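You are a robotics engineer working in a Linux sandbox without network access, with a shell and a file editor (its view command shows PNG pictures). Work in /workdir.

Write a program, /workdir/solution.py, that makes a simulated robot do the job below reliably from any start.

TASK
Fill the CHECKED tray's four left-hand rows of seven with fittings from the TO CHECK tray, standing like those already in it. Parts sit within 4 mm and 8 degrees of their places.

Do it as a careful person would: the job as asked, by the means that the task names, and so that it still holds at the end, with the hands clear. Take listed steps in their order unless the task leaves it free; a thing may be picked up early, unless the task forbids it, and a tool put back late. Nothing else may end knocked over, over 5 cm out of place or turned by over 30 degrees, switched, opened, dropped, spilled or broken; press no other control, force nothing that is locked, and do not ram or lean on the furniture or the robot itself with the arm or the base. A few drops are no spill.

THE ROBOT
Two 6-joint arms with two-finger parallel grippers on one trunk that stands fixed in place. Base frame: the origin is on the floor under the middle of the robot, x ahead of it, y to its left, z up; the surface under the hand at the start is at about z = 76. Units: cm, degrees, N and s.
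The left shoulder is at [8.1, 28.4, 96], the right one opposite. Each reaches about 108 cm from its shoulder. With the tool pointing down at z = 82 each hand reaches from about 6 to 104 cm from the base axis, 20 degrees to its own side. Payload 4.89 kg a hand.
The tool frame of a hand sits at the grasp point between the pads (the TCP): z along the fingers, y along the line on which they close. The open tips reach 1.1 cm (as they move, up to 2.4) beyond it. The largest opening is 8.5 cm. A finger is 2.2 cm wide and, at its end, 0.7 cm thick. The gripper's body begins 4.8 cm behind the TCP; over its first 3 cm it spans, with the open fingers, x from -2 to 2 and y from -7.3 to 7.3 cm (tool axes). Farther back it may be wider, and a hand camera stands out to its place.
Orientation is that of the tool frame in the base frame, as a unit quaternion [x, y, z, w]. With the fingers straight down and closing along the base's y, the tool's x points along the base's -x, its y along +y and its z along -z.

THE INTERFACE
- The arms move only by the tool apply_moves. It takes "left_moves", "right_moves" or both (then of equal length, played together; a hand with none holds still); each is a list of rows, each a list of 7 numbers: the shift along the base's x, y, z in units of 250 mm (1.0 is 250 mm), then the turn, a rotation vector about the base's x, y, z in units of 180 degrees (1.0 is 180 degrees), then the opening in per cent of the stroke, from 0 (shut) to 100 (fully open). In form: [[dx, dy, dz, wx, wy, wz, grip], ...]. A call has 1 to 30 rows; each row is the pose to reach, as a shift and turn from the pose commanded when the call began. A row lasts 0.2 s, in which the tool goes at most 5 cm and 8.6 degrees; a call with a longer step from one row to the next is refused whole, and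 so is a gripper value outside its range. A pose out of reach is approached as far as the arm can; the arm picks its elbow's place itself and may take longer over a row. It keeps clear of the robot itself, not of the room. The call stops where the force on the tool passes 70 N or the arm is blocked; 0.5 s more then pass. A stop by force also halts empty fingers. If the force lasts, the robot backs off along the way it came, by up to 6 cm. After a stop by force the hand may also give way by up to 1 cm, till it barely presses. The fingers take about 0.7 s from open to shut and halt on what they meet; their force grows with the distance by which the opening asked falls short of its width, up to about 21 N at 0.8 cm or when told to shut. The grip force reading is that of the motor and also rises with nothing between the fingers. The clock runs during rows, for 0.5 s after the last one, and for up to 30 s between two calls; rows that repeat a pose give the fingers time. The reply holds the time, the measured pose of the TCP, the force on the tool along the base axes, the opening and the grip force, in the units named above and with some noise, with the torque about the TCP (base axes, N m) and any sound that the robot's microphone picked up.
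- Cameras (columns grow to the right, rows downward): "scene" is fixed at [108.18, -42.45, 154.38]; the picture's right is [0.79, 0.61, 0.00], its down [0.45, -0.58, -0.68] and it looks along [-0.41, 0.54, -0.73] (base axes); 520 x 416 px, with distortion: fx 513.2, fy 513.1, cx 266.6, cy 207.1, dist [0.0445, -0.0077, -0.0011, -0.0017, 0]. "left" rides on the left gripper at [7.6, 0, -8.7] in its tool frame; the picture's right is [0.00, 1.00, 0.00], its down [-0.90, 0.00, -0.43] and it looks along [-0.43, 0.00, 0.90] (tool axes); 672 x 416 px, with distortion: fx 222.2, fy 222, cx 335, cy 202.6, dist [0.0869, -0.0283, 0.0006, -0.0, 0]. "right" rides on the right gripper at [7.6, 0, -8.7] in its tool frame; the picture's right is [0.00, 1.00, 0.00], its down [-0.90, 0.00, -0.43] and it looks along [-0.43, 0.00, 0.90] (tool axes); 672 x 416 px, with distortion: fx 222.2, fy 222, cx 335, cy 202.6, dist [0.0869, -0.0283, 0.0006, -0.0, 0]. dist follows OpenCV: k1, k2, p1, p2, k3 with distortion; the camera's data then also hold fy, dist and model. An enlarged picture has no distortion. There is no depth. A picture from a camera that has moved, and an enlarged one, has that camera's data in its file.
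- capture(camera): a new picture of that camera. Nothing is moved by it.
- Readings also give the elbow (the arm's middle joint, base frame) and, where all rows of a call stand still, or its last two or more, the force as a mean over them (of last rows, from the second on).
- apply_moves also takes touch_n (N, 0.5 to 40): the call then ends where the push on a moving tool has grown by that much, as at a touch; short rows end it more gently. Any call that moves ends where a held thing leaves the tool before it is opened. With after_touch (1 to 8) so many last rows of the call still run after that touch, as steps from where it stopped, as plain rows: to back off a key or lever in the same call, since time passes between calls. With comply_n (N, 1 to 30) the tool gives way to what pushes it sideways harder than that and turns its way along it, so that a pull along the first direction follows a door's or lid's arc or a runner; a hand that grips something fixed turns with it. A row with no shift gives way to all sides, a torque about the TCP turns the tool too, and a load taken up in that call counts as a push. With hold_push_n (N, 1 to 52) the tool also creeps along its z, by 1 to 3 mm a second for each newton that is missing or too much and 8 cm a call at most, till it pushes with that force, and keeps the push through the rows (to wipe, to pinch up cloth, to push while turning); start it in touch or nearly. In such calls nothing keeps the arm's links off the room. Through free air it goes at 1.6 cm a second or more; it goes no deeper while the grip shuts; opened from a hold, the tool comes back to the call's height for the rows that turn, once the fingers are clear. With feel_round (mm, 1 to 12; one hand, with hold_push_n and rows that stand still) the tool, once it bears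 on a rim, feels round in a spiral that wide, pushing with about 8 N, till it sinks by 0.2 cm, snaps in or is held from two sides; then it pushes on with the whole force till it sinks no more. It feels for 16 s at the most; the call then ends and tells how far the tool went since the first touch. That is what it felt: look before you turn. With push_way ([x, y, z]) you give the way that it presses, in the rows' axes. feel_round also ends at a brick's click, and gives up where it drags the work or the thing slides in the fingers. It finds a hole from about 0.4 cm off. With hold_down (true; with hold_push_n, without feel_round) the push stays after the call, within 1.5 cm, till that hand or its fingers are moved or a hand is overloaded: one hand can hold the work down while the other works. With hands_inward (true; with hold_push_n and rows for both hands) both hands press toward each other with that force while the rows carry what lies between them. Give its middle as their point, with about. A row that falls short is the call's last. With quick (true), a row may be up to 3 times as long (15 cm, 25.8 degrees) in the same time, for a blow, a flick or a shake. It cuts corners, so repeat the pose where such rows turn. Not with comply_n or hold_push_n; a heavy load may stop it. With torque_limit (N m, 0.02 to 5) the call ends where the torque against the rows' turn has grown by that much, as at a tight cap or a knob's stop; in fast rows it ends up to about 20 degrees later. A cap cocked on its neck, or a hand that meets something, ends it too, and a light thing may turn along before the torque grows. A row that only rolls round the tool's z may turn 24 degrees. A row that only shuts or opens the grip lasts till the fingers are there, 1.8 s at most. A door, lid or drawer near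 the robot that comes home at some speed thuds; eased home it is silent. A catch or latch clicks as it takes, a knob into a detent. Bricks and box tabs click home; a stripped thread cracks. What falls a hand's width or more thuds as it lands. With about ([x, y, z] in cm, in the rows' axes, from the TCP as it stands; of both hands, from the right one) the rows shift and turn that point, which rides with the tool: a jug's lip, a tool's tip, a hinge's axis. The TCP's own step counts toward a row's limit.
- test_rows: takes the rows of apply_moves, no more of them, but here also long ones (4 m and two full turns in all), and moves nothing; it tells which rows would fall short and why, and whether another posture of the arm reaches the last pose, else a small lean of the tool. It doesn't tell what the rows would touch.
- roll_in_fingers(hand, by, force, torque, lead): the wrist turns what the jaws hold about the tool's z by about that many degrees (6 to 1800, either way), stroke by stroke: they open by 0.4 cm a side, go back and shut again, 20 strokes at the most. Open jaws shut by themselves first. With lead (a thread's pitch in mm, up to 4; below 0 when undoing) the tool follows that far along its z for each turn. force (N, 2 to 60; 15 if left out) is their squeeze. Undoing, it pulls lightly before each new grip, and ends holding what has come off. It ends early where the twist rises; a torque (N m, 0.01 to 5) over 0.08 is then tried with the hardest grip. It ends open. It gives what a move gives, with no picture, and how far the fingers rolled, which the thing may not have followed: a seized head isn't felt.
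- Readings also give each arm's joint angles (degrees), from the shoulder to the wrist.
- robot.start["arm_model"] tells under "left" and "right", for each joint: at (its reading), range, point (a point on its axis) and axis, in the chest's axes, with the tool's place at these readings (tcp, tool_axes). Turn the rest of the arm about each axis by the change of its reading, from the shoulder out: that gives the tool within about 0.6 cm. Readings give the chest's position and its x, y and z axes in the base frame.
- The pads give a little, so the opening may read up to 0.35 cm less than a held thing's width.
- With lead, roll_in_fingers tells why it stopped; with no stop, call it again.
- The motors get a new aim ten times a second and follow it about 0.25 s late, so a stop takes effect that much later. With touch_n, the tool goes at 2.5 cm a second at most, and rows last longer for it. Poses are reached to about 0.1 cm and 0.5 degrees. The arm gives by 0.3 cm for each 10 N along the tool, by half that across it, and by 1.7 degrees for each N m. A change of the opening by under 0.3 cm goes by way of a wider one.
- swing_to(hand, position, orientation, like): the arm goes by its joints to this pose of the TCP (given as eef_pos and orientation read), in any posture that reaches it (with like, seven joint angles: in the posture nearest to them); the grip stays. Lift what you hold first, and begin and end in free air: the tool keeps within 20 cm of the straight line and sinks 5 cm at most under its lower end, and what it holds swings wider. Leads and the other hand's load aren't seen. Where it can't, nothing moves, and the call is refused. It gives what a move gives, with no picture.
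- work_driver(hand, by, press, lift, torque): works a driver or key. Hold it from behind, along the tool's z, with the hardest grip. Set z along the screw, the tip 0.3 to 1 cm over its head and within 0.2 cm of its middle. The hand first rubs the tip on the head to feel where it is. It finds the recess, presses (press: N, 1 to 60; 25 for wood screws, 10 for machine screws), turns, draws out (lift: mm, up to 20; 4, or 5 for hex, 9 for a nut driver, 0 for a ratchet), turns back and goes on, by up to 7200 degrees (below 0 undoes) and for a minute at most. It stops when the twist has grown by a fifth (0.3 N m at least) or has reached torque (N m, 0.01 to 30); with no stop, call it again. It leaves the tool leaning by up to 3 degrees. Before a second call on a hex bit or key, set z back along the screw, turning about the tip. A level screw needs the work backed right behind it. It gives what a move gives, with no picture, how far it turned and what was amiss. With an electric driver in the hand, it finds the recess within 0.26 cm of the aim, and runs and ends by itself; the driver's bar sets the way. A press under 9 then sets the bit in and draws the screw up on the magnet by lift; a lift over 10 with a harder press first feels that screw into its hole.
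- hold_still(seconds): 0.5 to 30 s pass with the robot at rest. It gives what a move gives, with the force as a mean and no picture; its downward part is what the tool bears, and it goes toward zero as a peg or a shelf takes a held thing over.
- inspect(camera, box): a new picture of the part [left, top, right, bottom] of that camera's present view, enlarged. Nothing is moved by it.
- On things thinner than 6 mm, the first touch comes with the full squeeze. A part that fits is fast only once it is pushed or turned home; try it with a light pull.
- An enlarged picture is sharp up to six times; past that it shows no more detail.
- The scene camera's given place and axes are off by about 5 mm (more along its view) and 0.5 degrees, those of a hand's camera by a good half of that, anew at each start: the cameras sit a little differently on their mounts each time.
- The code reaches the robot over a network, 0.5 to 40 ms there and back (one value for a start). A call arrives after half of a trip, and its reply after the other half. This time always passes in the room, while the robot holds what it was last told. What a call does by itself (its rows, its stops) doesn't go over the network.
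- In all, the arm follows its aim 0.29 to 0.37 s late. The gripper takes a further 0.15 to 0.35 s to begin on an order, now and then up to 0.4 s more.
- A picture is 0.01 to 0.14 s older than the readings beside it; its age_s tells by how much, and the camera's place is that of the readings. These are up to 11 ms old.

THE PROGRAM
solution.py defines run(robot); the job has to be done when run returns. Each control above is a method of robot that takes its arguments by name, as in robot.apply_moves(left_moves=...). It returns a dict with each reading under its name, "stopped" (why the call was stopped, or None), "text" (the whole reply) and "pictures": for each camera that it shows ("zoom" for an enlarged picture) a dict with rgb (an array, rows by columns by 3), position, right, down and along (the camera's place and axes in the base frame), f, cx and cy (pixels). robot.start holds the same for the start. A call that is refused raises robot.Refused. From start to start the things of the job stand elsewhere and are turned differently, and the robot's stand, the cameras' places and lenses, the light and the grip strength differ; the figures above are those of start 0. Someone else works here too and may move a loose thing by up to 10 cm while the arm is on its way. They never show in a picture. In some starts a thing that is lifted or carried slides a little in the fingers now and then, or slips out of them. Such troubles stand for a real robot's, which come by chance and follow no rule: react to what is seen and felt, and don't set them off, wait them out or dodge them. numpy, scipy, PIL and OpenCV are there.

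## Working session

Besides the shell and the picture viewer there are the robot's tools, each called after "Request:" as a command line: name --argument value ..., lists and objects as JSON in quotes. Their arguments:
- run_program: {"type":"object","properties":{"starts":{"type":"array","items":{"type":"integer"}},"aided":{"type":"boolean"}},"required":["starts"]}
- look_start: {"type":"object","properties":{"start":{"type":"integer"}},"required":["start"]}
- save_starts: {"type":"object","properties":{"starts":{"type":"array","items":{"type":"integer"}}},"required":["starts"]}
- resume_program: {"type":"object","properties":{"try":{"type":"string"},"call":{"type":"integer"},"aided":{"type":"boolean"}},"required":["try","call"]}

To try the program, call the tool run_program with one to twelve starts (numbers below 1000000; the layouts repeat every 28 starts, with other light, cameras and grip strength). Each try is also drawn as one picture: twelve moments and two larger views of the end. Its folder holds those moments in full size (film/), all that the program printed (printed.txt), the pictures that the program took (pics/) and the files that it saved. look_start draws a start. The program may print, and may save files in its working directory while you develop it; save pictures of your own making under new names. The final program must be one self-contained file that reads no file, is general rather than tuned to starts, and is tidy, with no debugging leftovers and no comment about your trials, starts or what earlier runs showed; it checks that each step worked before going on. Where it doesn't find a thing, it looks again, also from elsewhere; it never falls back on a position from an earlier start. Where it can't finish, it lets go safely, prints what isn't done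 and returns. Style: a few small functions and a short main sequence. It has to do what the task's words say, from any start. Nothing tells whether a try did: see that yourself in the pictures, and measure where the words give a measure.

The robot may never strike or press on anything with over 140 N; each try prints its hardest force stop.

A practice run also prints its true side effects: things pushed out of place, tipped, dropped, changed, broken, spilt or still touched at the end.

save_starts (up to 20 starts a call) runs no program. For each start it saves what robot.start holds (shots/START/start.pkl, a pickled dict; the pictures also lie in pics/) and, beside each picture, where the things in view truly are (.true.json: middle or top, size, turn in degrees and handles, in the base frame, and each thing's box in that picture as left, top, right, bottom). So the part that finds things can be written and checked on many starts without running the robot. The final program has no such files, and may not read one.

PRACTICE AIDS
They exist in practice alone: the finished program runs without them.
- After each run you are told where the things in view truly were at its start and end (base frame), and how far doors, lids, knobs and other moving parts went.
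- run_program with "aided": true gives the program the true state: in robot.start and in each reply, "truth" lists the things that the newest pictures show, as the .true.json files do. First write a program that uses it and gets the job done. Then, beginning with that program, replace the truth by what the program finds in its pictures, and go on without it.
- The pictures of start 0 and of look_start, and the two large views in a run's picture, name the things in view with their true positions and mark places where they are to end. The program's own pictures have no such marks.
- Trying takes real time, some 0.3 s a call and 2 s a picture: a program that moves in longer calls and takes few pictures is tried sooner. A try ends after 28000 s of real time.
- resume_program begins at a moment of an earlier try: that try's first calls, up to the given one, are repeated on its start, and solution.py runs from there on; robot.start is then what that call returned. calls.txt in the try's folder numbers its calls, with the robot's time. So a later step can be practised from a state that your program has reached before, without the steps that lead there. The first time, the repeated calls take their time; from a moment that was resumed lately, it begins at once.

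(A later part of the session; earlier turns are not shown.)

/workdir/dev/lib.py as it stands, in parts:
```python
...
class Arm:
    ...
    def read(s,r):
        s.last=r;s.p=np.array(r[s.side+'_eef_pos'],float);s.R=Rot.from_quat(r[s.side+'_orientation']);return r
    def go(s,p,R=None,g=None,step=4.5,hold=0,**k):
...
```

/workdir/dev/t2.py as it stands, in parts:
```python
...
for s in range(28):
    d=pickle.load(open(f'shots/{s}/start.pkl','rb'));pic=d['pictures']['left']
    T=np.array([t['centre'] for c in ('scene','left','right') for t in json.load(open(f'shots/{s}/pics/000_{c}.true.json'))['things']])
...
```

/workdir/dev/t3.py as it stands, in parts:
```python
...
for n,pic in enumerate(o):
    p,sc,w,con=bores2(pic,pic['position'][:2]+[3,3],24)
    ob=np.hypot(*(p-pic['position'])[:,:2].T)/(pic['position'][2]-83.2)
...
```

```bash
cd /workdir; cat > solution.py <<'E'
"""Fill the CHECKED tray's four left-hand rows with fittings from the TO CHECK tray.

Places on the bench are complex numbers x + iy (base frame, cm).
"""
import cv2
import numpy as np
from scipy.ndimage import map_coordinates
from scipy.optimize import least_squares
from scipy.sparse.csgraph import connected_components
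from scipy.spatial.transform import Rotation

PITCH, PER_ROW, ROWS_TO_FILL = 3.68, 7, 4
BENCH_Z = 76.0
TOP_Z = BENCH_Z + 7.2       # top of a fitting that stands in a tray
STANDING = 3.8              # of a fitting, above the tray's plate
SPIGOT = 1.2                # of a fitting, down in its pocket
NIPPLE = 1.6                # width of the end that is gripped
LEAN = 30.0                 # the tool leans outward, for reach and a view straight down
GRIP_AHEAD, GRIP_BELOW = 0.85, 1.05   # a held fitting's top, from the TCP
CARRY = 6.3                 # lift that clears the other fittings and the tray's rail
REACH = 101.8               # from the arm's base axis, with that lean
NARROW, WIDE = 30, 100      # openings, per cent
CLOSE_UP = [168, 80, 504, 288]
RES = 0.1                   # cm per pixel of a plan view


class Trouble(Exception):
    """A step did not work."""


def log(*a):
    print(*[np.round(v, 2) if isinstance(v, (float, complex, np.ndarray)) else v for v in a])


# ---------------------------------------------------------------- seeing

def xyz(spot, z):
    spot = np.asarray(spot)
    return np.stack(np.broadcast_arrays(spot.real, spot.imag, z), -1)


def flat(point):
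    return point[..., 0] + 1j * point[..., 1]


def project(pic, points):
    """Pixel coordinates of points in the base frame."""
    d = (points - pic["position"]) @ pic["axes"]
    x, y = np.moveaxis(d[..., :2] / np.maximum(d[..., 2:], 1e-3), -1, 0)
    k1, k2, p1, p2, k3 = pic.get("dist", np.zeros(5))
    r2 = np.minimum(x * x + y * y, 3.0)
    s = 1 + r2 * (k1 + r2 * (k2 + r2 * k3))
    u = x * s + 2 * p1 * x * y + p2 * (r2 + 2 * x * x)
    v = y * s + 2 * p2 * x * y + p1 * (r2 + 2 * y * y)
    return pic["f"] * u + pic["cx"], pic.get("fy", pic["f"]) * v + pic["cy"]


def mounted(pic, mount=np.zeros(6)):
    """The picture with its camera's pose corrected by the mount's shift and turn."""
    axes = np.array([pic["right"], pic["down"], pic["along"]]).T
    return dict(pic, position=pic["position"] + axes @ mount[:3],
                axes=axes @ Rotation.from_rotvec(mount[3:]).as_matrix())


def plan_view(pic, z, centre, half, res=RES):
    """The picture as seen straight down on the level z, where it is valid, and its places."""
    n = np.arange(-half, half + res / 2, res)
    spots = centre + n[:, None] + 1j * n
    u, v = np.float32(project(pic, xyz(spots, z)))
    height, width = pic["rgb"].shape[:2]
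    valid = (u > 1) & (u < width - 2) & (v > 1) & (v < height - 2)
    return np.float32(cv2.remap(pic["rgb"], u, v, cv2.INTER_CUBIC)), valid, spots


def steep_view(pic, z, margin):
    """Plan view of what the camera sees within 40 degrees of straight down."""
    foot, half = flat(pic["position"]), 0.85 * (pic["position"][2] - z)
    view, valid, spots = plan_view(pic, z, foot, half + margin)
    size = 2 * int(margin / RES) + 1
    valid = cv2.erode(np.uint8(valid), np.ones((size, size), np.uint8)) > 0
    return view, valid & (abs(spots - foot) < half), spots


def ring_kernel(inner, outer, res=RES):
    n = np.arange(-int(outer / res) - 1, int(outer / res) + 2) * res
    offsets = n[:, None] + 1j * n
    r = abs(offsets)
    ring = np.clip((outer - r) / res + 0.5, 0, 1) * np.clip((r - inner) / res + 0.5, 0, 1)
    return ring / ring.sum(), offsets


def peaks(score, spots, least):
    """Places of the score's local maxima, finer than a pixel."""
    res = abs(spots[1, 0] - spots[0, 0])
    size = 2 * int(1.0 / res) + 1
    top = (score == cv2.dilate(score, np.ones((size, size), np.uint8))) & (score > least)
    i, j = np.array(np.nonzero(top[1:-1, 1:-1])) + 1

    def shift(before, after):
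        return 0.5 * (before - after) / np.minimum(before + after - 2 * score[i, j], -1e-6)

    return spots[i, j] + res * (shift(score[i - 1, j], score[i + 1, j])
                                + 1j * shift(score[i, j - 1], score[i, j + 1]))


def colours_round(pic, spots, z, radius):
    """Sixteen colours on a circle round each spot."""
    circle = spots[:, None] + radius * np.exp(2j * np.pi * np.arange(16) / 16)
    u, v = project(pic, xyz(circle, z))
    return np.stack([map_coordinates(np.float32(pic["rgb"][..., c]), [v, u], order=1)
                     for c in range(3)], -1)


def warmth(rgb):
    return (rgb[..., 0] - rgb[..., 2]) / (rgb[..., 0] + 10)


def roundness(view, inner, outer, res=RES):
    """How well the edges between two radii run round each pixel (1 at best)."""
    grey = cv2.GaussianBlur(view.mean(-1), (0, 0), 0.7)
    slope = cv2.Sobel(grey, -1, 1, 0) * 1j + cv2.Sobel(grey, -1, 0, 1)
    field = slope ** 2 / (abs(slope) ** 2 + 20 ** 2)
    ring, offsets = ring_kernel(inner, outer, res)
    kernel = ring * np.exp(2j * np.angle(offsets))
    return (cv2.filter2D(np.float32(field.real), -1, kernel.real)
            + cv2.filter2D(np.float32(field.imag), -1, kernel.imag))


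def find_bores(pic, z):
    """Upright fittings: a dark bore within a closed, bright ring of brass."""
    view, valid, spots = steep_view(pic, z, 0.7)
    grey = view[..., :2].mean(-1)
    face, _ = ring_kernel(-1, 0.64)
    shape = ring_kernel(0.41, 0.64)[0] - face
    variance = cv2.filter2D(grey ** 2, -1, face) - cv2.filter2D(grey, -1, face) ** 2
    score = 1.2 * cv2.filter2D(grey, -1, shape) / np.sqrt(np.maximum(variance, 0) + 4)
    found = peaks(score * valid, spots, 0.62)
    rim, bore = colours_round(pic, found, z, 0.54), colours_round(pic, found, z, 0.25)
    light = rim[..., :2].mean(-1)
    closed = (light.min(1) - bore[..., :2].mean((1, 2))) / (np.median(light, 1) + 5)
    return found[(closed > 0.15) & (warmth(rim.mean(1) + bore.mean(1)) > 0.06)]


def find_pockets(pic, z):
    """Empty pockets: a round rim with no brass in it."""
    view, valid, spots = steep_view(pic, z, 1.2)
    found = peaks(roundness(view, 0.85, 1.15) * valid, spots, 0.4)
    return found[warmth(colours_round(pic, found, z, 0.5).mean(1)) < 0.12]


def merged(spots):
    """One mean place for each group of spots that nearly coincide."""
    spots = np.asarray(spots, complex)
    count, group = connected_components(abs(spots[:, None] - spots) < 1.0)
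    return np.array([spots[group == g].mean() for g in range(count)], complex)


def nearest(spots, spot, within):
    if len(spots) and abs(spots - spot).min() < within:
        return spots[abs(spots - spot).argmin()]
    return None


class Tray:
    """A grid of pockets. A node is (row, counted from the left; place, from the robot)."""

    def __init__(self, marks, is_bore):
        steps = (marks[:, None] - marks).ravel()
        steps = steps[abs(abs(steps) - PITCH) < 0.35]
        self.step = PITCH * np.exp(0.25j * np.angle((steps ** 4).sum()))
        self.origin = marks[abs(marks - marks.mean()).argmin()]
        for _ in range(3):
            index, error = self.index(marks)
            good = abs(error) < 0.6
            step, self.origin = np.polyfit(index[good], marks[good], 1)
            self.step = PITCH * step / abs(step)
            self.origin += np.mean(self.index(marks[good])[1])
        index, is_bore = index[good], is_bore[good]
        first = max(np.unique(index.real), key=lambda i: np.sum(
            (index.real >= i) & (index.real < i + PER_ROW)))
        rows, counts = np.unique(index.imag, return_counts=True)
        self.origin += self.step * (first + 1j * rows[counts >= min(3, counts.max())].max())
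        self.full, self.empty = self.nodes(marks[good][is_bore]), self.nodes(marks[good][~is_bore])
        self.empty -= self.full

    def index(self, spots):
        index = np.round((spots - self.origin) / self.step)
        return index, spots - self.origin - index * self.step

    def nodes(self, spots):
        index, error = self.index(spots)
        return {(int(-k.imag), int(k.real)) for k in index[abs(error) < 0.5]
                if 0 <= k.real < PER_ROW and k.imag <= 0}

    def spot(self, node):
        return self.origin + self.step * (node[1] - 1j * node[0])

    def centre(self):
        return np.mean([self.spot(node) for node in self.full])


def find_trays(bores, pockets):
    """The trays that these marks make up, the one with the most fittings first."""
    marks = np.r_[bores, pockets]
    is_bore = np.arange(len(marks)) < len(bores)
    count, group = connected_components(abs(abs(marks[:, None] - marks) - PITCH) < 0.35)
    trays = [Tray(marks[group == g], is_bore[group == g]) for g in range(count)
             if np.sum(is_bore[group == g]) >= 4]
    return sorted((t for t in trays if t.full), key=lambda t: -len(t.full))


# ---------------------------------------------------------------- moving

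class Hand:
    """One arm with its gripper and camera. Every move starts from the measured pose."""

    def __init__(self, robot, side):
        self.robot, self.side = robot, side
        self.sign = 1 if side == "left" else -1
        self.base = complex(*robot.start["arm_model"][side]["point"][0][:2])
        self.grip, self.mount, self.top = WIDE, np.zeros(6), TOP_Z
        self.read(robot.start)
        camera = mounted(robot.start["pictures"][side])
        self.camera_at = self.turn.inv().apply(camera["position"] - self.at)

    def read(self, reply):
        self.reply = reply
        self.at = np.array(reply[self.side + "_eef_pos"])
        self.turn = Rotation.from_quat(reply[self.side + "_orientation"])
        self.width = reply[self.side + "_gripper_width"]
        self.force = np.array(reply[self.side + "_force"])

    def heading(self, spot):
        """The way the tool leans: outward, and off the line that the wrist cannot roll to."""
        return np.angle(spot - self.base, deg=True) - 10 * self.sign

    def turned(self, spot, lean=LEAN, roll=180):
        """The tool leaning toward a spot; a roll of 180 puts the camera on top."""
        angles = [self.heading(spot), 180 - lean, -self.sign * roll]
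        return Rotation.from_euler("ZYZ", angles, degrees=True)

    def over(self, spot, lift):
        """The pose for gripping a fitting that stands on the spot, raised by lift."""
        ahead = np.exp(1j * np.radians(self.heading(spot)))
        return xyz(spot - GRIP_AHEAD * ahead, self.top + GRIP_BELOW + lift), self.turned(spot)

    def move(self, *poses, grip=None, step=4.0, rest=1, **options):
        """Go through the poses in straight lines; true unless the call was stopped."""
        self.grip = self.grip if grip is None else grip
        rows, at, turn = [], self.at, self.turn
        for goal, goal_turn in poses or [(at, turn)]:
            swing = (goal_turn * turn.inv()).as_rotvec()
            count = int(max(np.linalg.norm(goal - at) / step, np.linalg.norm(swing) / 0.14)) + 1
            for part in np.arange(1, count + 1) / count:
                total = Rotation.from_rotvec(part * swing) * turn * self.turn.inv()
                rows.append([*(at + part * (goal - at) - self.at) / 25,
                             *total.as_rotvec() / np.pi, self.grip])
            at, turn = goal, goal_turn
        rows = np.array(rows + rows[-1:] * rest).tolist()
        self.read(self.robot.apply_moves(**{self.side + "_moves": rows}, **options))
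        if self.reply["stopped"] and "changed by as much" not in self.reply["stopped"]:
            log("STOP", self.reply["stopped"])
        if "out of reach" in self.reply["text"]:
            log("SHORT", [l for l in self.reply["text"].split("\n") if "reach" in l])
            return False
        return not self.reply["stopped"]

    def go(self, *poses, **options):
        if not self.move(*poses, **options):
            raise Trouble("the arm did not get where it was sent")

    def raised(self, z):
        return np.array([*self.at[:2], z]), self.turn

    def centre_on(self, pose, within):
        for _ in range(5):
            if abs(flat(pose[0] - self.at)) < within and abs(pose[0][2] - self.at[2]) < 0.12:
                return
            self.go(pose)

    def look(self, box=None):
        if box is None:
            pic = self.robot.capture(camera=self.side)["pictures"][self.side]
        else:
            pic = self.robot.inspect(camera=self.side, box=box)["pictures"]["zoom"]
        return mounted(pic, self.mount)

    def view(self, spot, height, short=6.0, lean=LEAN, roll=180):
        """A picture from that high over the fittings, and that short of the spot."""
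        away = min(abs(spot - self.base) - short, 74 + 0.7 * lean)
        foot = self.base + away * (spot - self.base) / abs(spot - self.base)
        turn = self.turned(foot, lean, roll)
        self.go((xyz(foot, self.top + height) - turn.apply(self.camera_at), turn), rest=2)
        return self.look()

    def marks(self, pic):
        return find_bores(pic, self.top), find_pockets(pic, self.top - STANDING)

    def park(self):
        """Up and back to the arm's own side of the bench."""
        self.go(self.raised(max(self.at[2], TOP_Z + 14)))
        self.go((xyz(self.base + 48 + 6j * self.sign, TOP_Z + 24), self.turn))


def calibrate(hand, spot):
    """Find how the camera sits on its mount, from views that must agree on the fittings."""
    hand.mount = np.zeros(6)
    views = [(24, 12, 5, 10), (22, 8, 12, 70), (24, 6, 20, 130), (26, 10, LEAN, 180), (18, 2, LEAN, 180)]
    pics = [hand.view(spot, *view) for view in views]
    seen = [find_bores(pic, hand.top) for pic in pics]
    rays = [(xyz(s, hand.top) - pic["position"]) @ pic["axes"] for s, pic in zip(seen, pics)]
    spots = np.concatenate(seen)
    _, group = connected_components(abs(spots[:, None] - spots) < 1.2)
    size = np.bincount(group)

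    def misfit(guess):
        hits = []
        for pic, ray in zip(pics, rays):
            camera = mounted(pic, guess[:6])
            way = ray @ camera["axes"].T
            reach = (TOP_Z + guess[6] - camera["position"][2]) / way[:, 2]
            hits.append(flat(camera["position"]) + reach * flat(way))
        hits = np.concatenate(hits)
        means = (np.bincount(group, hits.real) + 1j * np.bincount(group, hits.imag)) / size
        error = (hits - means[group]) / 0.03
        return np.r_[error.real, error.imag, guess / [0.3, 0.3, 0.3, 0.006, 0.006, 0.006, 0.2]]

    fit = least_squares(misfit, np.zeros(7), loss="cauchy")
    hand.mount, hand.top = fit.x[:6], TOP_Z + fit.x[6]
    log("calib", hand.side, [len(s) for s in seen], fit.x[:3], np.degrees(fit.x[3:6]), hand.top, float(np.median(abs(fit.fun))))


# ---------------------------------------------------------------- the job

WANTED = {(row, place) for row in range(ROWS_TO_FILL) for place in range(PER_ROW)}


def survey(hand, hints):
    """Look down on both trays; gives the TO CHECK tray and the emptier, CHECKED one."""
    hand.go(hand.raised(max(hand.at[2], TOP_Z + 12)))
    sweep = [x + 1j * y for x in (70, 88) for y in (5, 25, -15)]
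    queue, visited, bores, pockets = list(hints) + sweep, [], [], []
    while queue and len(visited) < 10:
        visited.append(queue.pop(0))
        new_bores, new_pockets = hand.marks(hand.view(visited[-1], 26))
        bores, pockets = np.r_[bores, new_bores], np.r_[pockets, new_pockets]
        trays = find_trays(merged(bores), merged(pockets))
        log("survey", visited[-1], [(len(t.full), len(t.empty)) for t in trays])
        wishes = [tray.centre() for tray in trays[:2]]
        if len(trays) == 1:
            wishes.append(trays[0].centre() - 28j)
        if len(trays) > 1:
            unseen = WANTED - trays[1].full - trays[1].empty
            wishes += [trays[1].spot(node) for node in sorted(unseen)]
        wishes = [w for w in wishes if nearest(np.array(visited), w, 6) is None]
        if len(trays) > 1 and not wishes and not unseen:
            return trays[:2]
        queue = wishes[:1] + queue
    raise Trouble("the two trays were not found")


def stand_off(hand, spot):
    """The pose at carrying height from which the spot shows just ahead of the fingers."""
    at, turn = hand.over(spot, CARRY)
    return at - xyz(3.2 * np.exp(1j * np.radians(hand.heading(spot))), 0), turn


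def check(tray, bores, pockets):
    index, error = tray.index(bores)
    inside = np.array([(int(-k.imag), int(k.real)) in tray.full for k in index], bool)
    good = inside & (abs(error) < 0.5)
    log("  check", len(bores), int(inside.sum()), int(good.sum()), error[good].mean(), tray.nodes(bores) & tray.empty, tray.nodes(pockets) & tray.full)
    return error[good].mean()


def pick(hand, tray, node):
    hand.go(stand_off(hand, tray.spot(node)), grip=NARROW, rest=2)
    bores, pockets = hand.marks(hand.look(CLOSE_UP))
    check(tray, bores, pockets)
    spot = nearest(bores, tray.spot(node), 0.5)
    if spot is None:
        raise Trouble("the fitting is not where it was")
    hand.go(hand.over(spot, CARRY - 2), hand.over(spot, 2.2))
    hand.centre_on(hand.over(spot, 2.2), 0.25)
    hand.go(hand.over(spot, 0), step=0.5, touch_n=5)
    hand.centre_on(hand.over(spot, 0), 0.1)
    hand.go(grip=0, rest=0)
    log("  grip", hand.width, hand.reply[hand.side + "_grasp_force"], hand.at - hand.over(spot, 0)[0], hand.force)
    if abs(hand.width - NIPPLE) > 0.25:
        raise Trouble("missed")
    held = hand.turn.inv().apply(xyz(spot, hand.top) - hand.at)
    held[1] = 0
    tray.full.discard(node)
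    tray.empty.add(node)
    hand.go(hand.raised(hand.at[2] + 1.6), hand.raised(hand.at[2] + CARRY), step=1.6, rest=0)
    return held


def held_top(hand, pic, held):
    guess = hand.at + hand.turn.apply(held)
    view, _, spots = plan_view(pic, guess[2], flat(guess), 1.6, 0.025)
    score = roundness(view, 0.38, 0.45, 0.025) + roundness(view, 0.6, 0.7, 0.025)
    found = nearest(peaks(score, spots, 0.5), flat(guess), 1.0)
    log("  held", hand.width, hand.turn.inv().apply(xyz(found, guess[2]) - guess) if found is not None else None, float(score.max()))
    return held if found is None else hand.turn.inv().apply(xyz(found, guess[2]) - hand.at)


def place(hand, tray, node, held):
    hand.go(stand_off(hand, tray.spot(node)), rest=2)
    pic = hand.look(CLOSE_UP)
    bores, pockets = hand.marks(pic)
    shift = check(tray, bores, pockets)
    held = held_top(hand, pic, held)
    spot = nearest(pockets, tray.spot(node), 0.5)
    if spot is None:
        raise Trouble("no pocket")
    log("  pocket", spot, spot - tray.spot(node) - shift)
    turn = hand.turned(spot)

    def pose(offset, lift):
        return xyz(spot + offset, hand.top + lift) - turn.apply(held), turn

    hand.go(pose(0, CARRY), pose(0, SPIGOT + 1.5))
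    for offset in [0, 0, 0.1, -0.1, 0.1j, -0.1j, 0, 0.15 + 0.15j, -0.15 - 0.15j, 0.15 - 0.15j, -0.15 + 0.15j]:
        hand.centre_on(pose(offset, SPIGOT + 0.3), 0.06)
        e0 = flat(hand.at + hand.turn.apply(held)) - spot
        hand.move(pose(offset, -0.3), step=0.3, rest=0, touch_n=4)
        top = hand.at + hand.turn.apply(held)
        log("  in", e0, flat(top) - spot, top[2] - hand.top, hand.force, bool(hand.reply["stopped"]))
        if top[2] - hand.top < 0.3:
            break
    else:
        raise Trouble("would not go in")
    hand.go(grip=NARROW, rest=0)
    hand.go(hand.raised(hand.at[2] + 2.5), hand.raised(hand.at[2] + CARRY), step=1.6, rest=0)
    tray.full.add(node)
    tray.empty.discard(node)


def farthest(hand, source, target):
    holes = WANTED - target.full
    fittings = sorted(abs(source.spot(node) - hand.base) for node in source.full)
    return max(fittings[:len(holes)] + [abs(target.spot(node) - hand.base) for node in holes])


def run(robot):
    left, right = Hand(robot, "left"), Hand(robot, "right")
    pics = [mounted(robot.start["pictures"][side]) for side in ("left", "right")]
    bores = np.concatenate([find_bores(pic, TOP_Z) for pic in pics])
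    hint = np.median(bores.real) + 1j * np.median(bores.imag) if len(bores) else 75 + 20j
    log("hint", len(bores), hint)
    try:
        right.park()
        calibrate(left, hint)
        source, target = survey(left, [hint])
        hand = min((left, right), key=lambda h: farthest(h, source, target))
        if hand is right:
            left.park()
            calibrate(right, target.centre())
            source, target = survey(right, [target.centre(), source.centre()])
        log("trays", hand.side, source.origin, np.angle(source.step, deg=True), target.origin, np.angle(target.step, deg=True), len(source.full), len(target.full))
        for hole in sorted(WANTED - target.full, key=lambda n: (n[0], -n[1])):
            node = min(source.full, key=lambda n: abs(source.spot(n) - hand.base) if hand is right else -n[0] + 0.1 * n[1])
            log("cycle", node, hole, hand.reply["clock"])
            place(hand, target, hole, pick(hand, source, node))
        hand.go(grip=WIDE)
        source, target = survey(hand, [target.centre(), source.centre()])
        log("end", len(source.full), len(target.full), WANTED - target.full)
        hand.park()
    except Trouble as trouble:
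        print("not done:", trouble)
        for h in (left, right):
            h.move(h.raised(max(h.at[2], TOP_Z + 12)))
            h.look()
E
python3 - <<'E'
import sys;sys.path.insert(0,'.')
from solution import *
import pickle
o=pickle.load(open('runs/005_start0/out.pkl','rb'))
ims=[]
for n in (2,7,10,8):
    pic=mounted(o[n]);b=find_bores(pic,83.2);p=find_pockets(pic,79.4)
    im=pic['rgb'].copy()
    for s,z,c in ((b,83.2,(255,0,0)),(p,79.4,(0,0,255))):
        for u,v in zip(*project(pic,xyz(s,z))): cv2.circle(im,(round(u),round(v)),4,c,-1)
    ims.append(im)
    print([(len(t.full),len(t.empty),np.round(t.origin,2)) for t in find_trays(b,p)])
cv2.imwrite('view/a.png',cv2.resize(np.vstack([np.hstack(ims[:2]),np.hstack(ims[2:])])[...,::-1],None,fx=.75,fy=.75,interpolation=cv2.INTER_AREA))
for roll in (0,90,180):
    R=Rotation.from_euler("ZYZ",[0,150,-roll],degrees=True);print(R.as_matrix().T.round(2).tolist())
E
```

```text
[(32, 0, np.complex128(71.91+33.32j))]
[(10, 10, np.complex128(79.17+2.59j))]
[(16, 42, np.complex128(75.54+2.79j)), (5, 0, np.complex128(74.84+14.97j))]
[(5, 1, np.complex128(90.33-1.19j))]
[[-0.87, 0.0, -0.5], [0.0, 1.0, 0.0], [0.5, 0.0, -0.87]]
[[-0.0, -1.0, -0.0], [-0.87, 0.0, -0.5], [0.5, 0.0, -0.87]]
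[[0.87, -0.0, 0.5], [-0.0, -1.0, -0.0], [0.5, 0.0, -0.87]]
```

View /workdir/view/a.png

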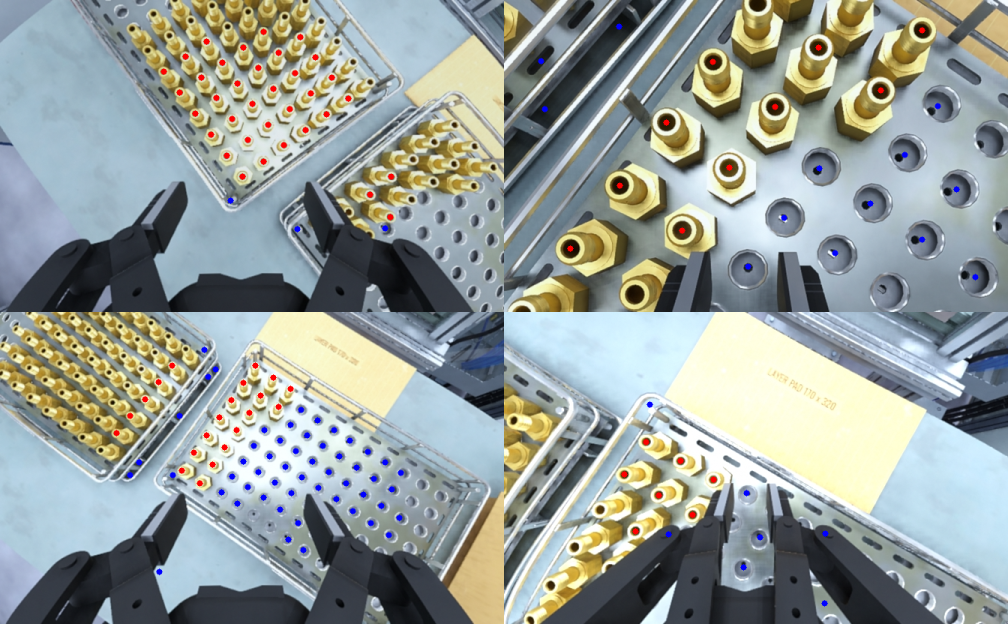

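Request:
run_program --starts '[0]'

```text
start 0: the program ran to its end; ended at 404 s after 313 calls; force stops 0; side effects: source fitting is still touched; picture: runs/009_start0/film.png
truly, at the start (base frame, cm): brass fitting middle [98.0, 2.2, 80.7], turned 86.0 degrees; brass fitting middle [98.1, -1.5, 80.7], turned 35.0 degrees; brass fitting middle [98.1, -5.1, 80.7], turned 79.0 degrees; brass fitting middle [94.3, -5.2, 80.7], turned -77.0 degrees; brass fitting middle [76.0, 2.2, 80.7], turned -26.0 degrees; brass fitting middle [79.6, 2.3, 80.7], turned -150.0 degrees; brass fitting middle [83.3, 2.2, 80.7], turned 160.0 degrees; brass fitting middle [87.0, 2.3, 80.7], turned -28.0 degrees; brass fitting middle [90.7, 2.2, 80.7], turned -31.0 degrees; brass fitting middle [94.4, 2.2, 80.7], turned 144.0 degrees; brass fitting middle [75.9, -1.4, 80.7], turned -139.0 degrees; brass fitting middle [79.7, -1.4, 80.7], turned 159.0 degrees; brass fitting middle [83.3, -1.4, 80.7], turned -142.0 degrees; brass fitting middle [87.0, -1.5, 80.7], turned -85.0 degrees; brass fitting middle [90.6, -1.5, 80.7], turned 143.0 degrees; brass fitting middle [94.3, -1.5, 80.7], turned 144.0 degrees
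truly, at the end (base frame, cm): brass fitting middle [98.0, 2.2, 80.7], turned 86.0 degrees; brass fitting middle [98.1, -1.5, 80.7], turned 35.0 degrees; brass fitting middle [98.1, -5.1, 80.7], turned 79.0 degrees; brass fitting middle [94.3, -5.2, 80.7], turned -77.0 degrees; brass fitting middle [76.0, 2.2, 80.7], turned -26.0 degrees; brass fitting middle [79.6, 2.3, 80.7], turned -150.0 degrees; brass fitting middle [83.3, 2.2, 80.7], turned 160.0 degrees; brass fitting middle [87.0, 2.3, 80.7], turned -28.0 degrees; brass fitting middle [90.7, 2.2, 80.7], turned -31.0 degrees; brass fitting middle [94.4, 2.2, 80.7], turned 144.0 degrees; brass fitting middle [75.9, -1.4, 80.7], turned -139.0 degrees; brass fitting middle [79.7, -1.4, 80.7], turned 159.0 degrees; brass fitting middle [83.3, -1.4, 80.7], turned -142.0 degrees; brass fitting middle [86.9, -1.5, 80.7], turned -85.0 degrees; brass fitting middle [90.6, -1.5, 80.7], turned 143.0 degrees; brass fitting middle [94.3, -1.5, 80.7], turned 144.0 degrees
 (0.01-0.02j) 1.2 [ 0.4 -0.6  0.8] True
  in (0.02-0.12j) (0.03-0.02j) 1.15 [ 0.2  1.5 -0.2] True
  in (0.11+0.05j) (0.12+0.02j) 0.02 [-0.1  0.1  1. ] True
cycle (5, 1) (3, 5) 232.6
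  check 21 21 21 (-0.03+0.01j) set() set()
  grip 1.56 20.6 [-0.03  0.05  0.02] [-0.3  0.2 -0.7]
  check 13 13 13 (-0.06-0.09j) set() set()
  held 1.56 [ 0.01 -0.02  0.01] 1.73
  pocket (94.21-8.82j) (-0.05+0.1j)
  in (-0-0.04j) (-0+0.01j) 0.02 [0.5 0.1 1.2] True
cycle (6, 2) (3, 4) 255.1
  check 21 21 21 (-0.02-0.02j) set() set()
  grip 1.59 20.9 [-0.02  0.02  0.01] [ 0.  -0.3  0.1]
  check 15 15 15 (-0.05-0.09j) set() set()
  held 1.59 [0.03 0.03 0.02] 1.76
  pocket (90.53-8.89j) (-0.06+0.02j)
  in (-0.04-0.02j) (0.08+0.02j) -0.01 [1.5 1.4 2.3] False
cycle (4, 0) (3, 3) 278.1
  check 15 15 15 (0.03+0.02j) set() set()
  grip 1.57 20.1 [-0.01 -0.09 -0.01] [ 0.5 -0.4 -1.6]
  check 16 16 16 (-0.05-0.1j) set() set()
  held 1.57 [0.02 0.01 0.01] 1.73
  pocket (86.87-8.84j) (-0.03+0.07j)
  in (0.03+0.02j) (0.09+0.01j) 0.01 [0.4 1.2 0.6] True
cycle (7, 3) (3, 2) 300.8
  check 15 14 14 (-0.05-0.03j) set() set()
  grip 1.55 20.7 [ 0.02 -0.07  0.01] [ 0.   0.3 -0.7]
  check 15 15 15 (-0.06-0.09j) set() set()
  held 1.55 [0.03 0.02 0.02] 1.71
  pocket (83.15-8.89j) (-0.06+0.02j)
  in (0.01-0.05j) (0.03-0.13j) 0.0 [-0.4 -0.6  2.7] False
cycle (5, 2) (3, 1) 319.7
  check 23 23 23 0.01j set() set()
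  grip 1.61 21.1 [0.03 0.05 0.02] [ 0.3 -1.6  0.5]
  check 13 13 13 (-0.06-0.09j) set() set()
  held 1.61 [0.03 0.01 0.02] 1.72
  pocket (79.48-8.83j) (-0.06+0.07j)
  in (0.03-0.09j) (0.09-0.05j) 0.0 [0.5 0.6 0.9] True
cycle (4, 1) (3, 0) 342.6
  check 19 19 19 (0.01-0.01j) set() set()
  grip 1.61 20.7 [ 0.05 -0.03  0.02] [ 0.1  0.3 -0.4]
  check 10 10 10 (-0.08-0.09j) set() set()
  held 1.61 [ 0.03 -0.01  0.02] 1.74
  pocket (75.76-8.86j) (-0.07+0.04j)
  in (0.01+0j) (0.02+0.04j) 1.19 [-0.1 -0.6  0.4] True
  in (-0.04-0.02j) (0.07+0.04j) 1.18 [0.4 0.  0.7] True
  in (0.14-0.01j) (0.17+0.03j) 1.13 [ 0.6 -0.4 -0.5] True
  in (-0.06-0.03j) (-0.07-0.03j) 1.16 [ 0.4  0.5 -0.3] True
  in (0.02+0.08j) (0.03+0.09j) 1.14 [0.5 0.3 0.1] True
  in (-0.11-0.04j) (0.08-0.01j) 1.14 [0.7 0.3 0. ] True
  in (-0.01+0.03j) (0.03+0.03j) 1.13 [-0.1  0.3 -0.5] True
  in (0.15+0.08j) (0.09+0.08j) 1.14 [0.4 1.2 0.2] True
  in (-0.15-0.09j) (-0.15-0.09j) 1.15 [ 0.8  0.7 -0.3] True
  in (0.16-0.16j) (0.17-0.13j) 1.18 [-0.2  1.1  0.1] True
  in (-0.18+0.17j) (-0.22+0.11j) 1.17 [0.2 0.2 0. ] True
not done: would not go in
```

```bash
cd /workdir; d=$(ls -d runs/* | tail -1); echo $d; head -60 $d/printed.txt
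```

```text
runs/009_start0
hint 22 (75.94+32.4j)
calib left [24, 21, 25, 32, 30] [0.17 0.14 0.28] [-0.09  0.11  0.19] 83.21 0.21
survey (75.94+32.4j) [(40, 18)]
survey (79.94+0.51j) [(46, 18), (13, 25)]
survey (81.02+26.77j) [(55, 19), (13, 25)]
survey (98.07+2.23j) [(55, 19), (16, 33)]
survey (88.16-0.16j) [(55, 19), (16, 33)]
calib right [12, 13, 16, 22, 14] [ 0.22 -0.2  -0.16] [-0.26  0.69 -0.33] 83.24 0.23
survey (88.17-0.17j) [(16, 34), (11, 0)]
survey (83.21+15.42j) [(39, 0), (16, 34)]
survey (82.13+22.74j) [(52, 0), (16, 34)]
trays right (72.65+40.37j) -2.57 (75.93+2.23j) -0.06 52 16
cycle (7, 0) (2, 4) 53.9
  check 13 12 12 (-0.05+0.02j) set() set()
  grip 1.57 20.8 [ 0.02 -0.04  0.03] [-1.   0.1  0.1]
  check 12 12 12 (-0.06-0.07j) set() set()
  held 1.57 [ 0.03 -0.02  0.01] 1.7
  pocket (90.51-5.15j) (-0.07+0.06j)
  in (0.03-0j) (0.13-0.14j) -0.01 [0.  0.7 0.6] True
cycle (6, 0) (2, 3) 76.5
  check 16 16 16 (0.01+0.02j) set() set()
  grip 1.55 20.7 [-0.04  0.03  0.12] [ 0.3 -0.5  0.1]
  check 13 13 13 (-0.06-0.08j) set() set()
  held 1.55 [-0.01 -0.02 -0.  ] 1.7
  pocket (86.87-5.22j) (-0.03-0j)
  in (0.03-0.01j) (0.09+0.1j) -0.01 [-0.3  0.   0.7] True
cycle (7, 1) (2, 2) 96.5
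  check 13 13 13 (-0.03+0.03j) set() set()
  grip 1.58 21.1 [-0.01  0.07 -0.01] [0.2 0.2 0.1]
  check 12 12 12 (-0.03-0.07j) set() set()
  held 1.58 [ 0.   -0.01  0.  ] 1.7
  pocket (83.16-5.17j) (-0.09+0.04j)
  in (-0.01+0.02j) (0.06+0.03j) -0.0 [-0.3  0.6  0.6] True
cycle (6, 1) (2, 1) 118.3
  check 18 18 18 (-0.02+0.03j) set() set()
  grip 1.6 20.4 [-0.01  0.04 -0.01] [-0.1  0.4  0. ]
  check 10 10 10 (-0.04-0.09j) set() set()
  held 1.6 [ 0.01 -0.02  0.01] 1.7
  pocket (79.48-5.17j) (-0.08+0.04j)
  in (0.06+0.02j) (0.06-0.11j) 0.0 [ 1.2 -0.1  1. ] True
cycle (5, 0) (2, 0) 143.4
  check 17 17 17 (-0.04+0.05j) set() set()
  grip 1.59 20.7 [-0.06  0.06  0.07] [-0.3  0.  -0.2]
  check 8 8 8 (-0.04-0.04j) set() set()
  held 1.59 [ 0.07 -0.04  0.04] 1.72
  pocket (75.75-5.17j) (-0.13-0j)
  in (0.02+0j) (0.12-0.03j) 1.16 [ 0.8 -0.2  0.5] True
  in (0.05+0.02j) (0.03+0.02j) 1.11 [0.7 0.2 0.3] True
  in (0.15+0.02j) (0.12-0.03j) 1.12 [0.7 0.6 0.1] True
  in (-0+0.01j) (-0.05-0.01j) 1.15 [ 0.3 -0.6  0.3] True
  in (0.02+0.05j) (0.01+0.13j) 1.11 [0.  0.4 0.2] True
  in (0.01-0.14j) (0.02-0.14j) 1.13 [0.4 0.9 1.2] True
  in (0.08-0j) (-0.01+0.05j) 1.1 [1.1 0.1 0.2] True
  in (0.11+0.18j) (0.24+0.22j) -0.03 [ 0.2 -0.5  1.9] True
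cycle (7, 2) (3, 6) 200.8
  check 14 13 13 (-0.07+0.01j) set() set()
  grip 1.59 20.2 [ 0.03 -0.04  0.09] [-0.2  1.3 -0.1]
  check 8 8 8 (-0.06-0.12j) set() set()
  held 1.59 [ 0.05 -0.02  0.03] 1.75
  pocket (97.88-8.84j) (-0.06+0.11j)
```

```bash
cd /workdir; cat > dev/load.py <<'E'
import json,glob,cv2,numpy as np,os
def load(f):
    f=f.replace('.png','.json');d={k:(np.array(v) if isinstance(v,list) else v) for k,v in json.load(open(f)).items()}
    d['rgb']=cv2.imread(f.replace('.json','.png'))[...,::-1].copy();d['name']=os.path.basename(f);return d
def pics(run,kind='zoom'):
    fs=[f for f in glob.glob(f'{run}/pics/*_{kind}.png')]
    return [load(f) for f in sorted(fs,key=lambda f:int(os.path.basename(f).split('_')[0]))]
def sheet(ims,n,name='view/a.png',s=1):
    ims=list(ims)+[np.zeros_like(ims[0])]*(-len(ims)%n)
    im=np.vstack([np.hstack(ims[i:i+n]) for i in range(0,len(ims),n)])
    if s!=1: im=cv2.resize(im,None,fx=s,fy=s,interpolation=cv2.INTER_AREA if s<1 else cv2.INTER_CUBIC)
    cv2.imwrite(name,np.clip(im,0,255).astype(np.uint8)[...,::-1])
E
python3 - <<'E'
import sys;sys.path.insert(0,'dev')
from load import *
P=pics('runs/009_start0')
print(len(P),P[0]['rgb'].shape,P[0]['f'],P[0]['cx'],P[0]['cy'])
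sheet([p['rgb'][235:416,255:395] for p in P[1::2]],6,s=1.7)
E
```

```text
24 (416, 672, 3) 452.2 334.0 244.2
```

View /workdir/view/a.png

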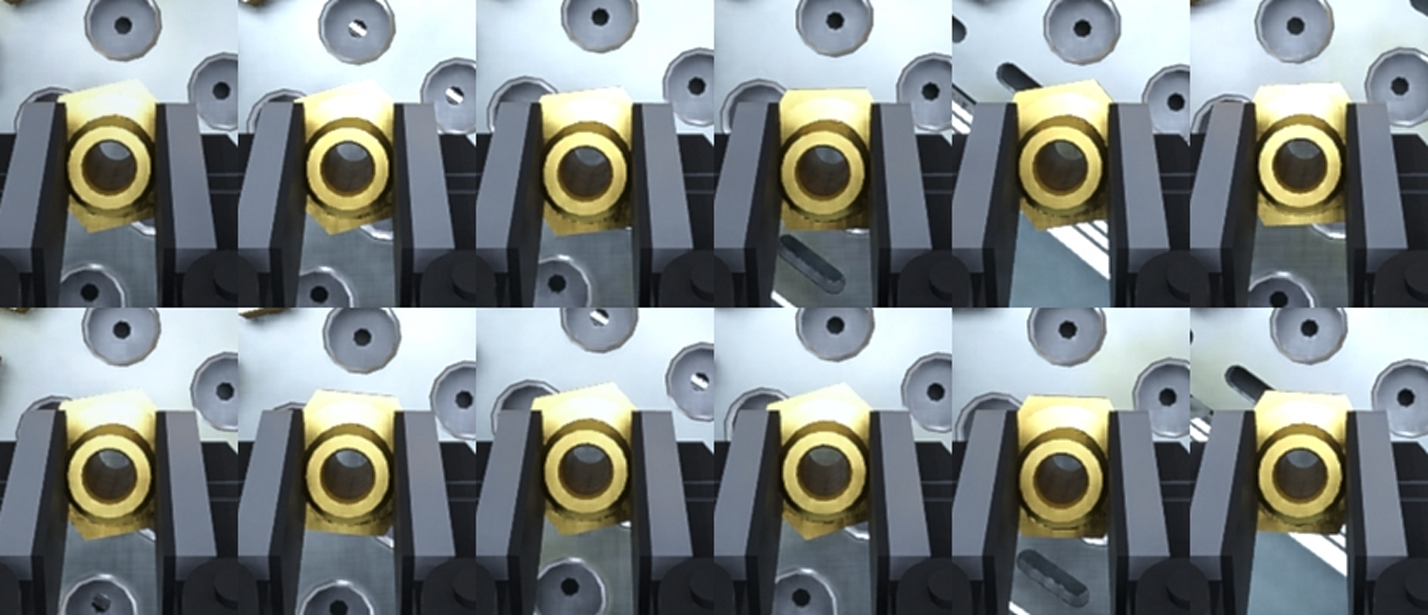

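```bash
cd /workdir; cat > dev/t4.py <<'E'
import sys;sys.path[:0]=['dev','.']
from load import *
from solution import *
T=np.array([t['centre'] for t in json.load(open(f'shots/0/pics/000_scene.true.json'))['things']]);T=flat(T)
k=np.round((T-(76+2.2j))/3.68);st,o=np.polyfit(k,T,1);print(st,o,np.std(T-o-k*st))
P=pics('runs/009_start0')[1::2]
for name,m,top in (('005',np.r_[0.333,-0.199,-0.058,np.radians([-0.206,0.379,-0.202])],83.15),('009',np.r_[0.22,-0.2,-0.16,np.radians([-0.26,0.69,-0.33])],83.24)):
    print(name)
    E={}
    for p in P:
        pic=mounted(p,m);b=find_bores(pic,top)
        E.setdefault('bore',[]).extend(x-nearest(T,x,.5) for x in b if nearest(T,x,.5) is not None)
        pk=find_pockets(pic,top-3.8);g=o+np.round((pk-o)/st)*st;ok=abs(pk-g)<.5
        near=ok&(abs(pk-flat(pic['position']))<3)
        E.setdefault('pocket',[]).extend((pk-g)[near])
        for q,gg in zip(pk[near],g[near]):
            for nm,z,a,b_ in (('outer',top-3.8,1.05,1.18),('outer2',top-3.8,1.0,1.1),('inner',top-3.8,.88,1.0),('drain',top-5,.2,.3)):
                view,_,spots=plan_view(pic,z,q,1.8,.04);sc=roundness(view,a,b_,.04);sc[abs(spots-q)>.5]=0
                f=peaks(sc,spots,sc.max()-1e-6)[0];E.setdefault(nm,[]).append(f-gg);E.setdefault(nm+' score',[]).append(sc.max())
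    for n,e in E.items(): print('  ',n,len(e),np.round(np.mean(e),3),np.round(np.std(e),3))
# radial profile
pic=mounted(P[3],m);pk=find_pockets(pic,79.44);q=nearest(pk,flat(pic['position']),5)
sheet([plan_view(pic,79.44,q,1.5,.01)[0]],1)
print([int(colours_round(pic,np.array([q]),79.44,r).mean()) for r in np.arange(.7,1.3,.03)])
E
python3 dev/t4.py
```

```text
(3.6823038397328927-0.011352253756259789j) (75.95392320534225+2.262938230383975j) 0.062200870147277876
005
   bore 99 (-0.048-0.064j) 0.042
   pocket 24 (-0.059-0.084j) 0.126
   outer 24 (0.023-0.078j) 0.046
   outer score 24 0.758 0.059
   outer2 24 (-0.064-0.132j) 0.079
   outer2 score 24 0.755 0.07
   inner 24 (-0.173-0.201j) 0.113
   inner score 24 0.701 0.048
   drain 24 (0.009-0.055j) 0.05
   drain score 24 0.865 0.228
009
   bore 99 (-0.084-0.084j) 0.051
   pocket 21 (-0.073-0.087j) 0.138
   outer 21 (0.008-0.105j) 0.053
   outer score 21 0.76 0.061
   outer2 21 (-0.06-0.157j) 0.099
   outer2 score 21 0.758 0.074
   inner 21 (-0.188-0.221j) 0.124
   inner score 21 0.706 0.048
   drain 21 (-0.006-0.085j) 0.048
   drain score 21 0.876 0.218
[139, 137, 134, 131, 128, 127, 128, 131, 136, 137, 137, 140, 152, 171, 183, 194, 200, 206, 221, 233, 240]
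```

```bash
cd /workdir; python3 - <<'E'
s=open('solution.py').read()
s=s.replace('LEAN = 30.0 ','LEAN = 35.0 ').replace('GRIP_AHEAD, GRIP_BELOW = 0.85, 1.05','GRIP_AHEAD, GRIP_BELOW = 1.07, 1.15').replace('REACH = 101.8','REACH = 103.0')
s=s.replace('74 + 0.7 * lean','74 + 0.6 * lean')
s=s.replace('''    print(*[np.round(v, 2) if isinstance(v, (float, complex, np.ndarray)) else v for v in a])''','''    with open("log.txt", "a") as f:
        print(*[np.round(v, 2) if isinstance(v, (float, complex, np.ndarray)) else v for v in a], file=f)''')
s=s.replace('''    return found[warmth(colours_round(pic, found, z, 0.5).mean(1)) < 0.12]
''','''    found = found[warmth(colours_round(pic, found, z, 0.5).mean(1)) < 0.12]
    rims = [find_circle(pic, xyz(spot, z), [(1.06, 1.19)], 0.4, 0.05) for spot in found]
    return np.array([spot for spot, score in rims if score > 0.35], complex)
''')
s=s.replace('''def find_bores(pic, z):''','''def find_circle(pic, guess, rings, within, res):
    """Centre and score of the level circle, with edges in these rings, near the guess."""
    view, _, spots = plan_view(pic, guess[2], flat(guess), within + rings[-1][1] + 0.2, res)
    score = np.mean([roundness(view, *ring, res) for ring in rings], 0)
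    best = score[abs(spots - flat(guess)) < within].max()
    return nearest(peaks(score, spots, best - 1e-6), flat(guess), np.inf), best


def find_bores(pic, z):''')
s=s.replace('''    return np.array([spot for spot, score in rims if score > 0.35], complex)''','''    return np.array([spot for spot, score in rims if spot is not None and score > 0.35], complex)''')
s=s.replace('''    size = 2 * int(1.0 / res) + 1
    top''','''    size = 21
    top''')
s=s.replace('xyz(3.2 *','xyz(4.0 *')
a=s.index('def held_top');b=s.index('def place')
s=s[:a]+'''def held_top(hand, pic, held):
    guess = hand.at + hand.turn.apply(held)
    top, score = find_circle(pic, guess, [(0.38, 0.45), (0.62, 0.7)], 1.0, 0.025)
    if top is None:
        log("  held lost", hand.width, hand.reply["clock"])
        raise Trouble("lost")
    foot, score2 = find_circle(pic, xyz(top, guess[2] - 5), [(0.37, 0.45)], 0.2, 0.03)
    way = np.exp(1j * np.radians(hand.heading(flat(guess))))
    log("  held", hand.width, (top - flat(guess)) / way, float(score), None if foot is None else (foot - top) / way, float(score2))
    return hand.turn.inv().apply(xyz(top, guess[2]) - hand.at)


'''+s[b:]
s=s.replace('''        print("not done:", trouble)''','''        print("not done:", trouble)
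        log("not done:", trouble)''')
s=s.replace('''[0, 0, 0.1, -0.1, 0.1j, -0.1j, 0, 0.15 + 0.15j, -0.15 - 0.15j, 0.15 - 0.15j, -0.15 + 0.15j]''','''[0, 0, *(0.18 * np.exp(1j * np.pi / 3 * np.arange(6))), *(0.36 * np.exp(1j * np.pi / 5 * np.arange(10)))]''')
open('solution.py','w').write(s)
E
```

```text
(no output)
```

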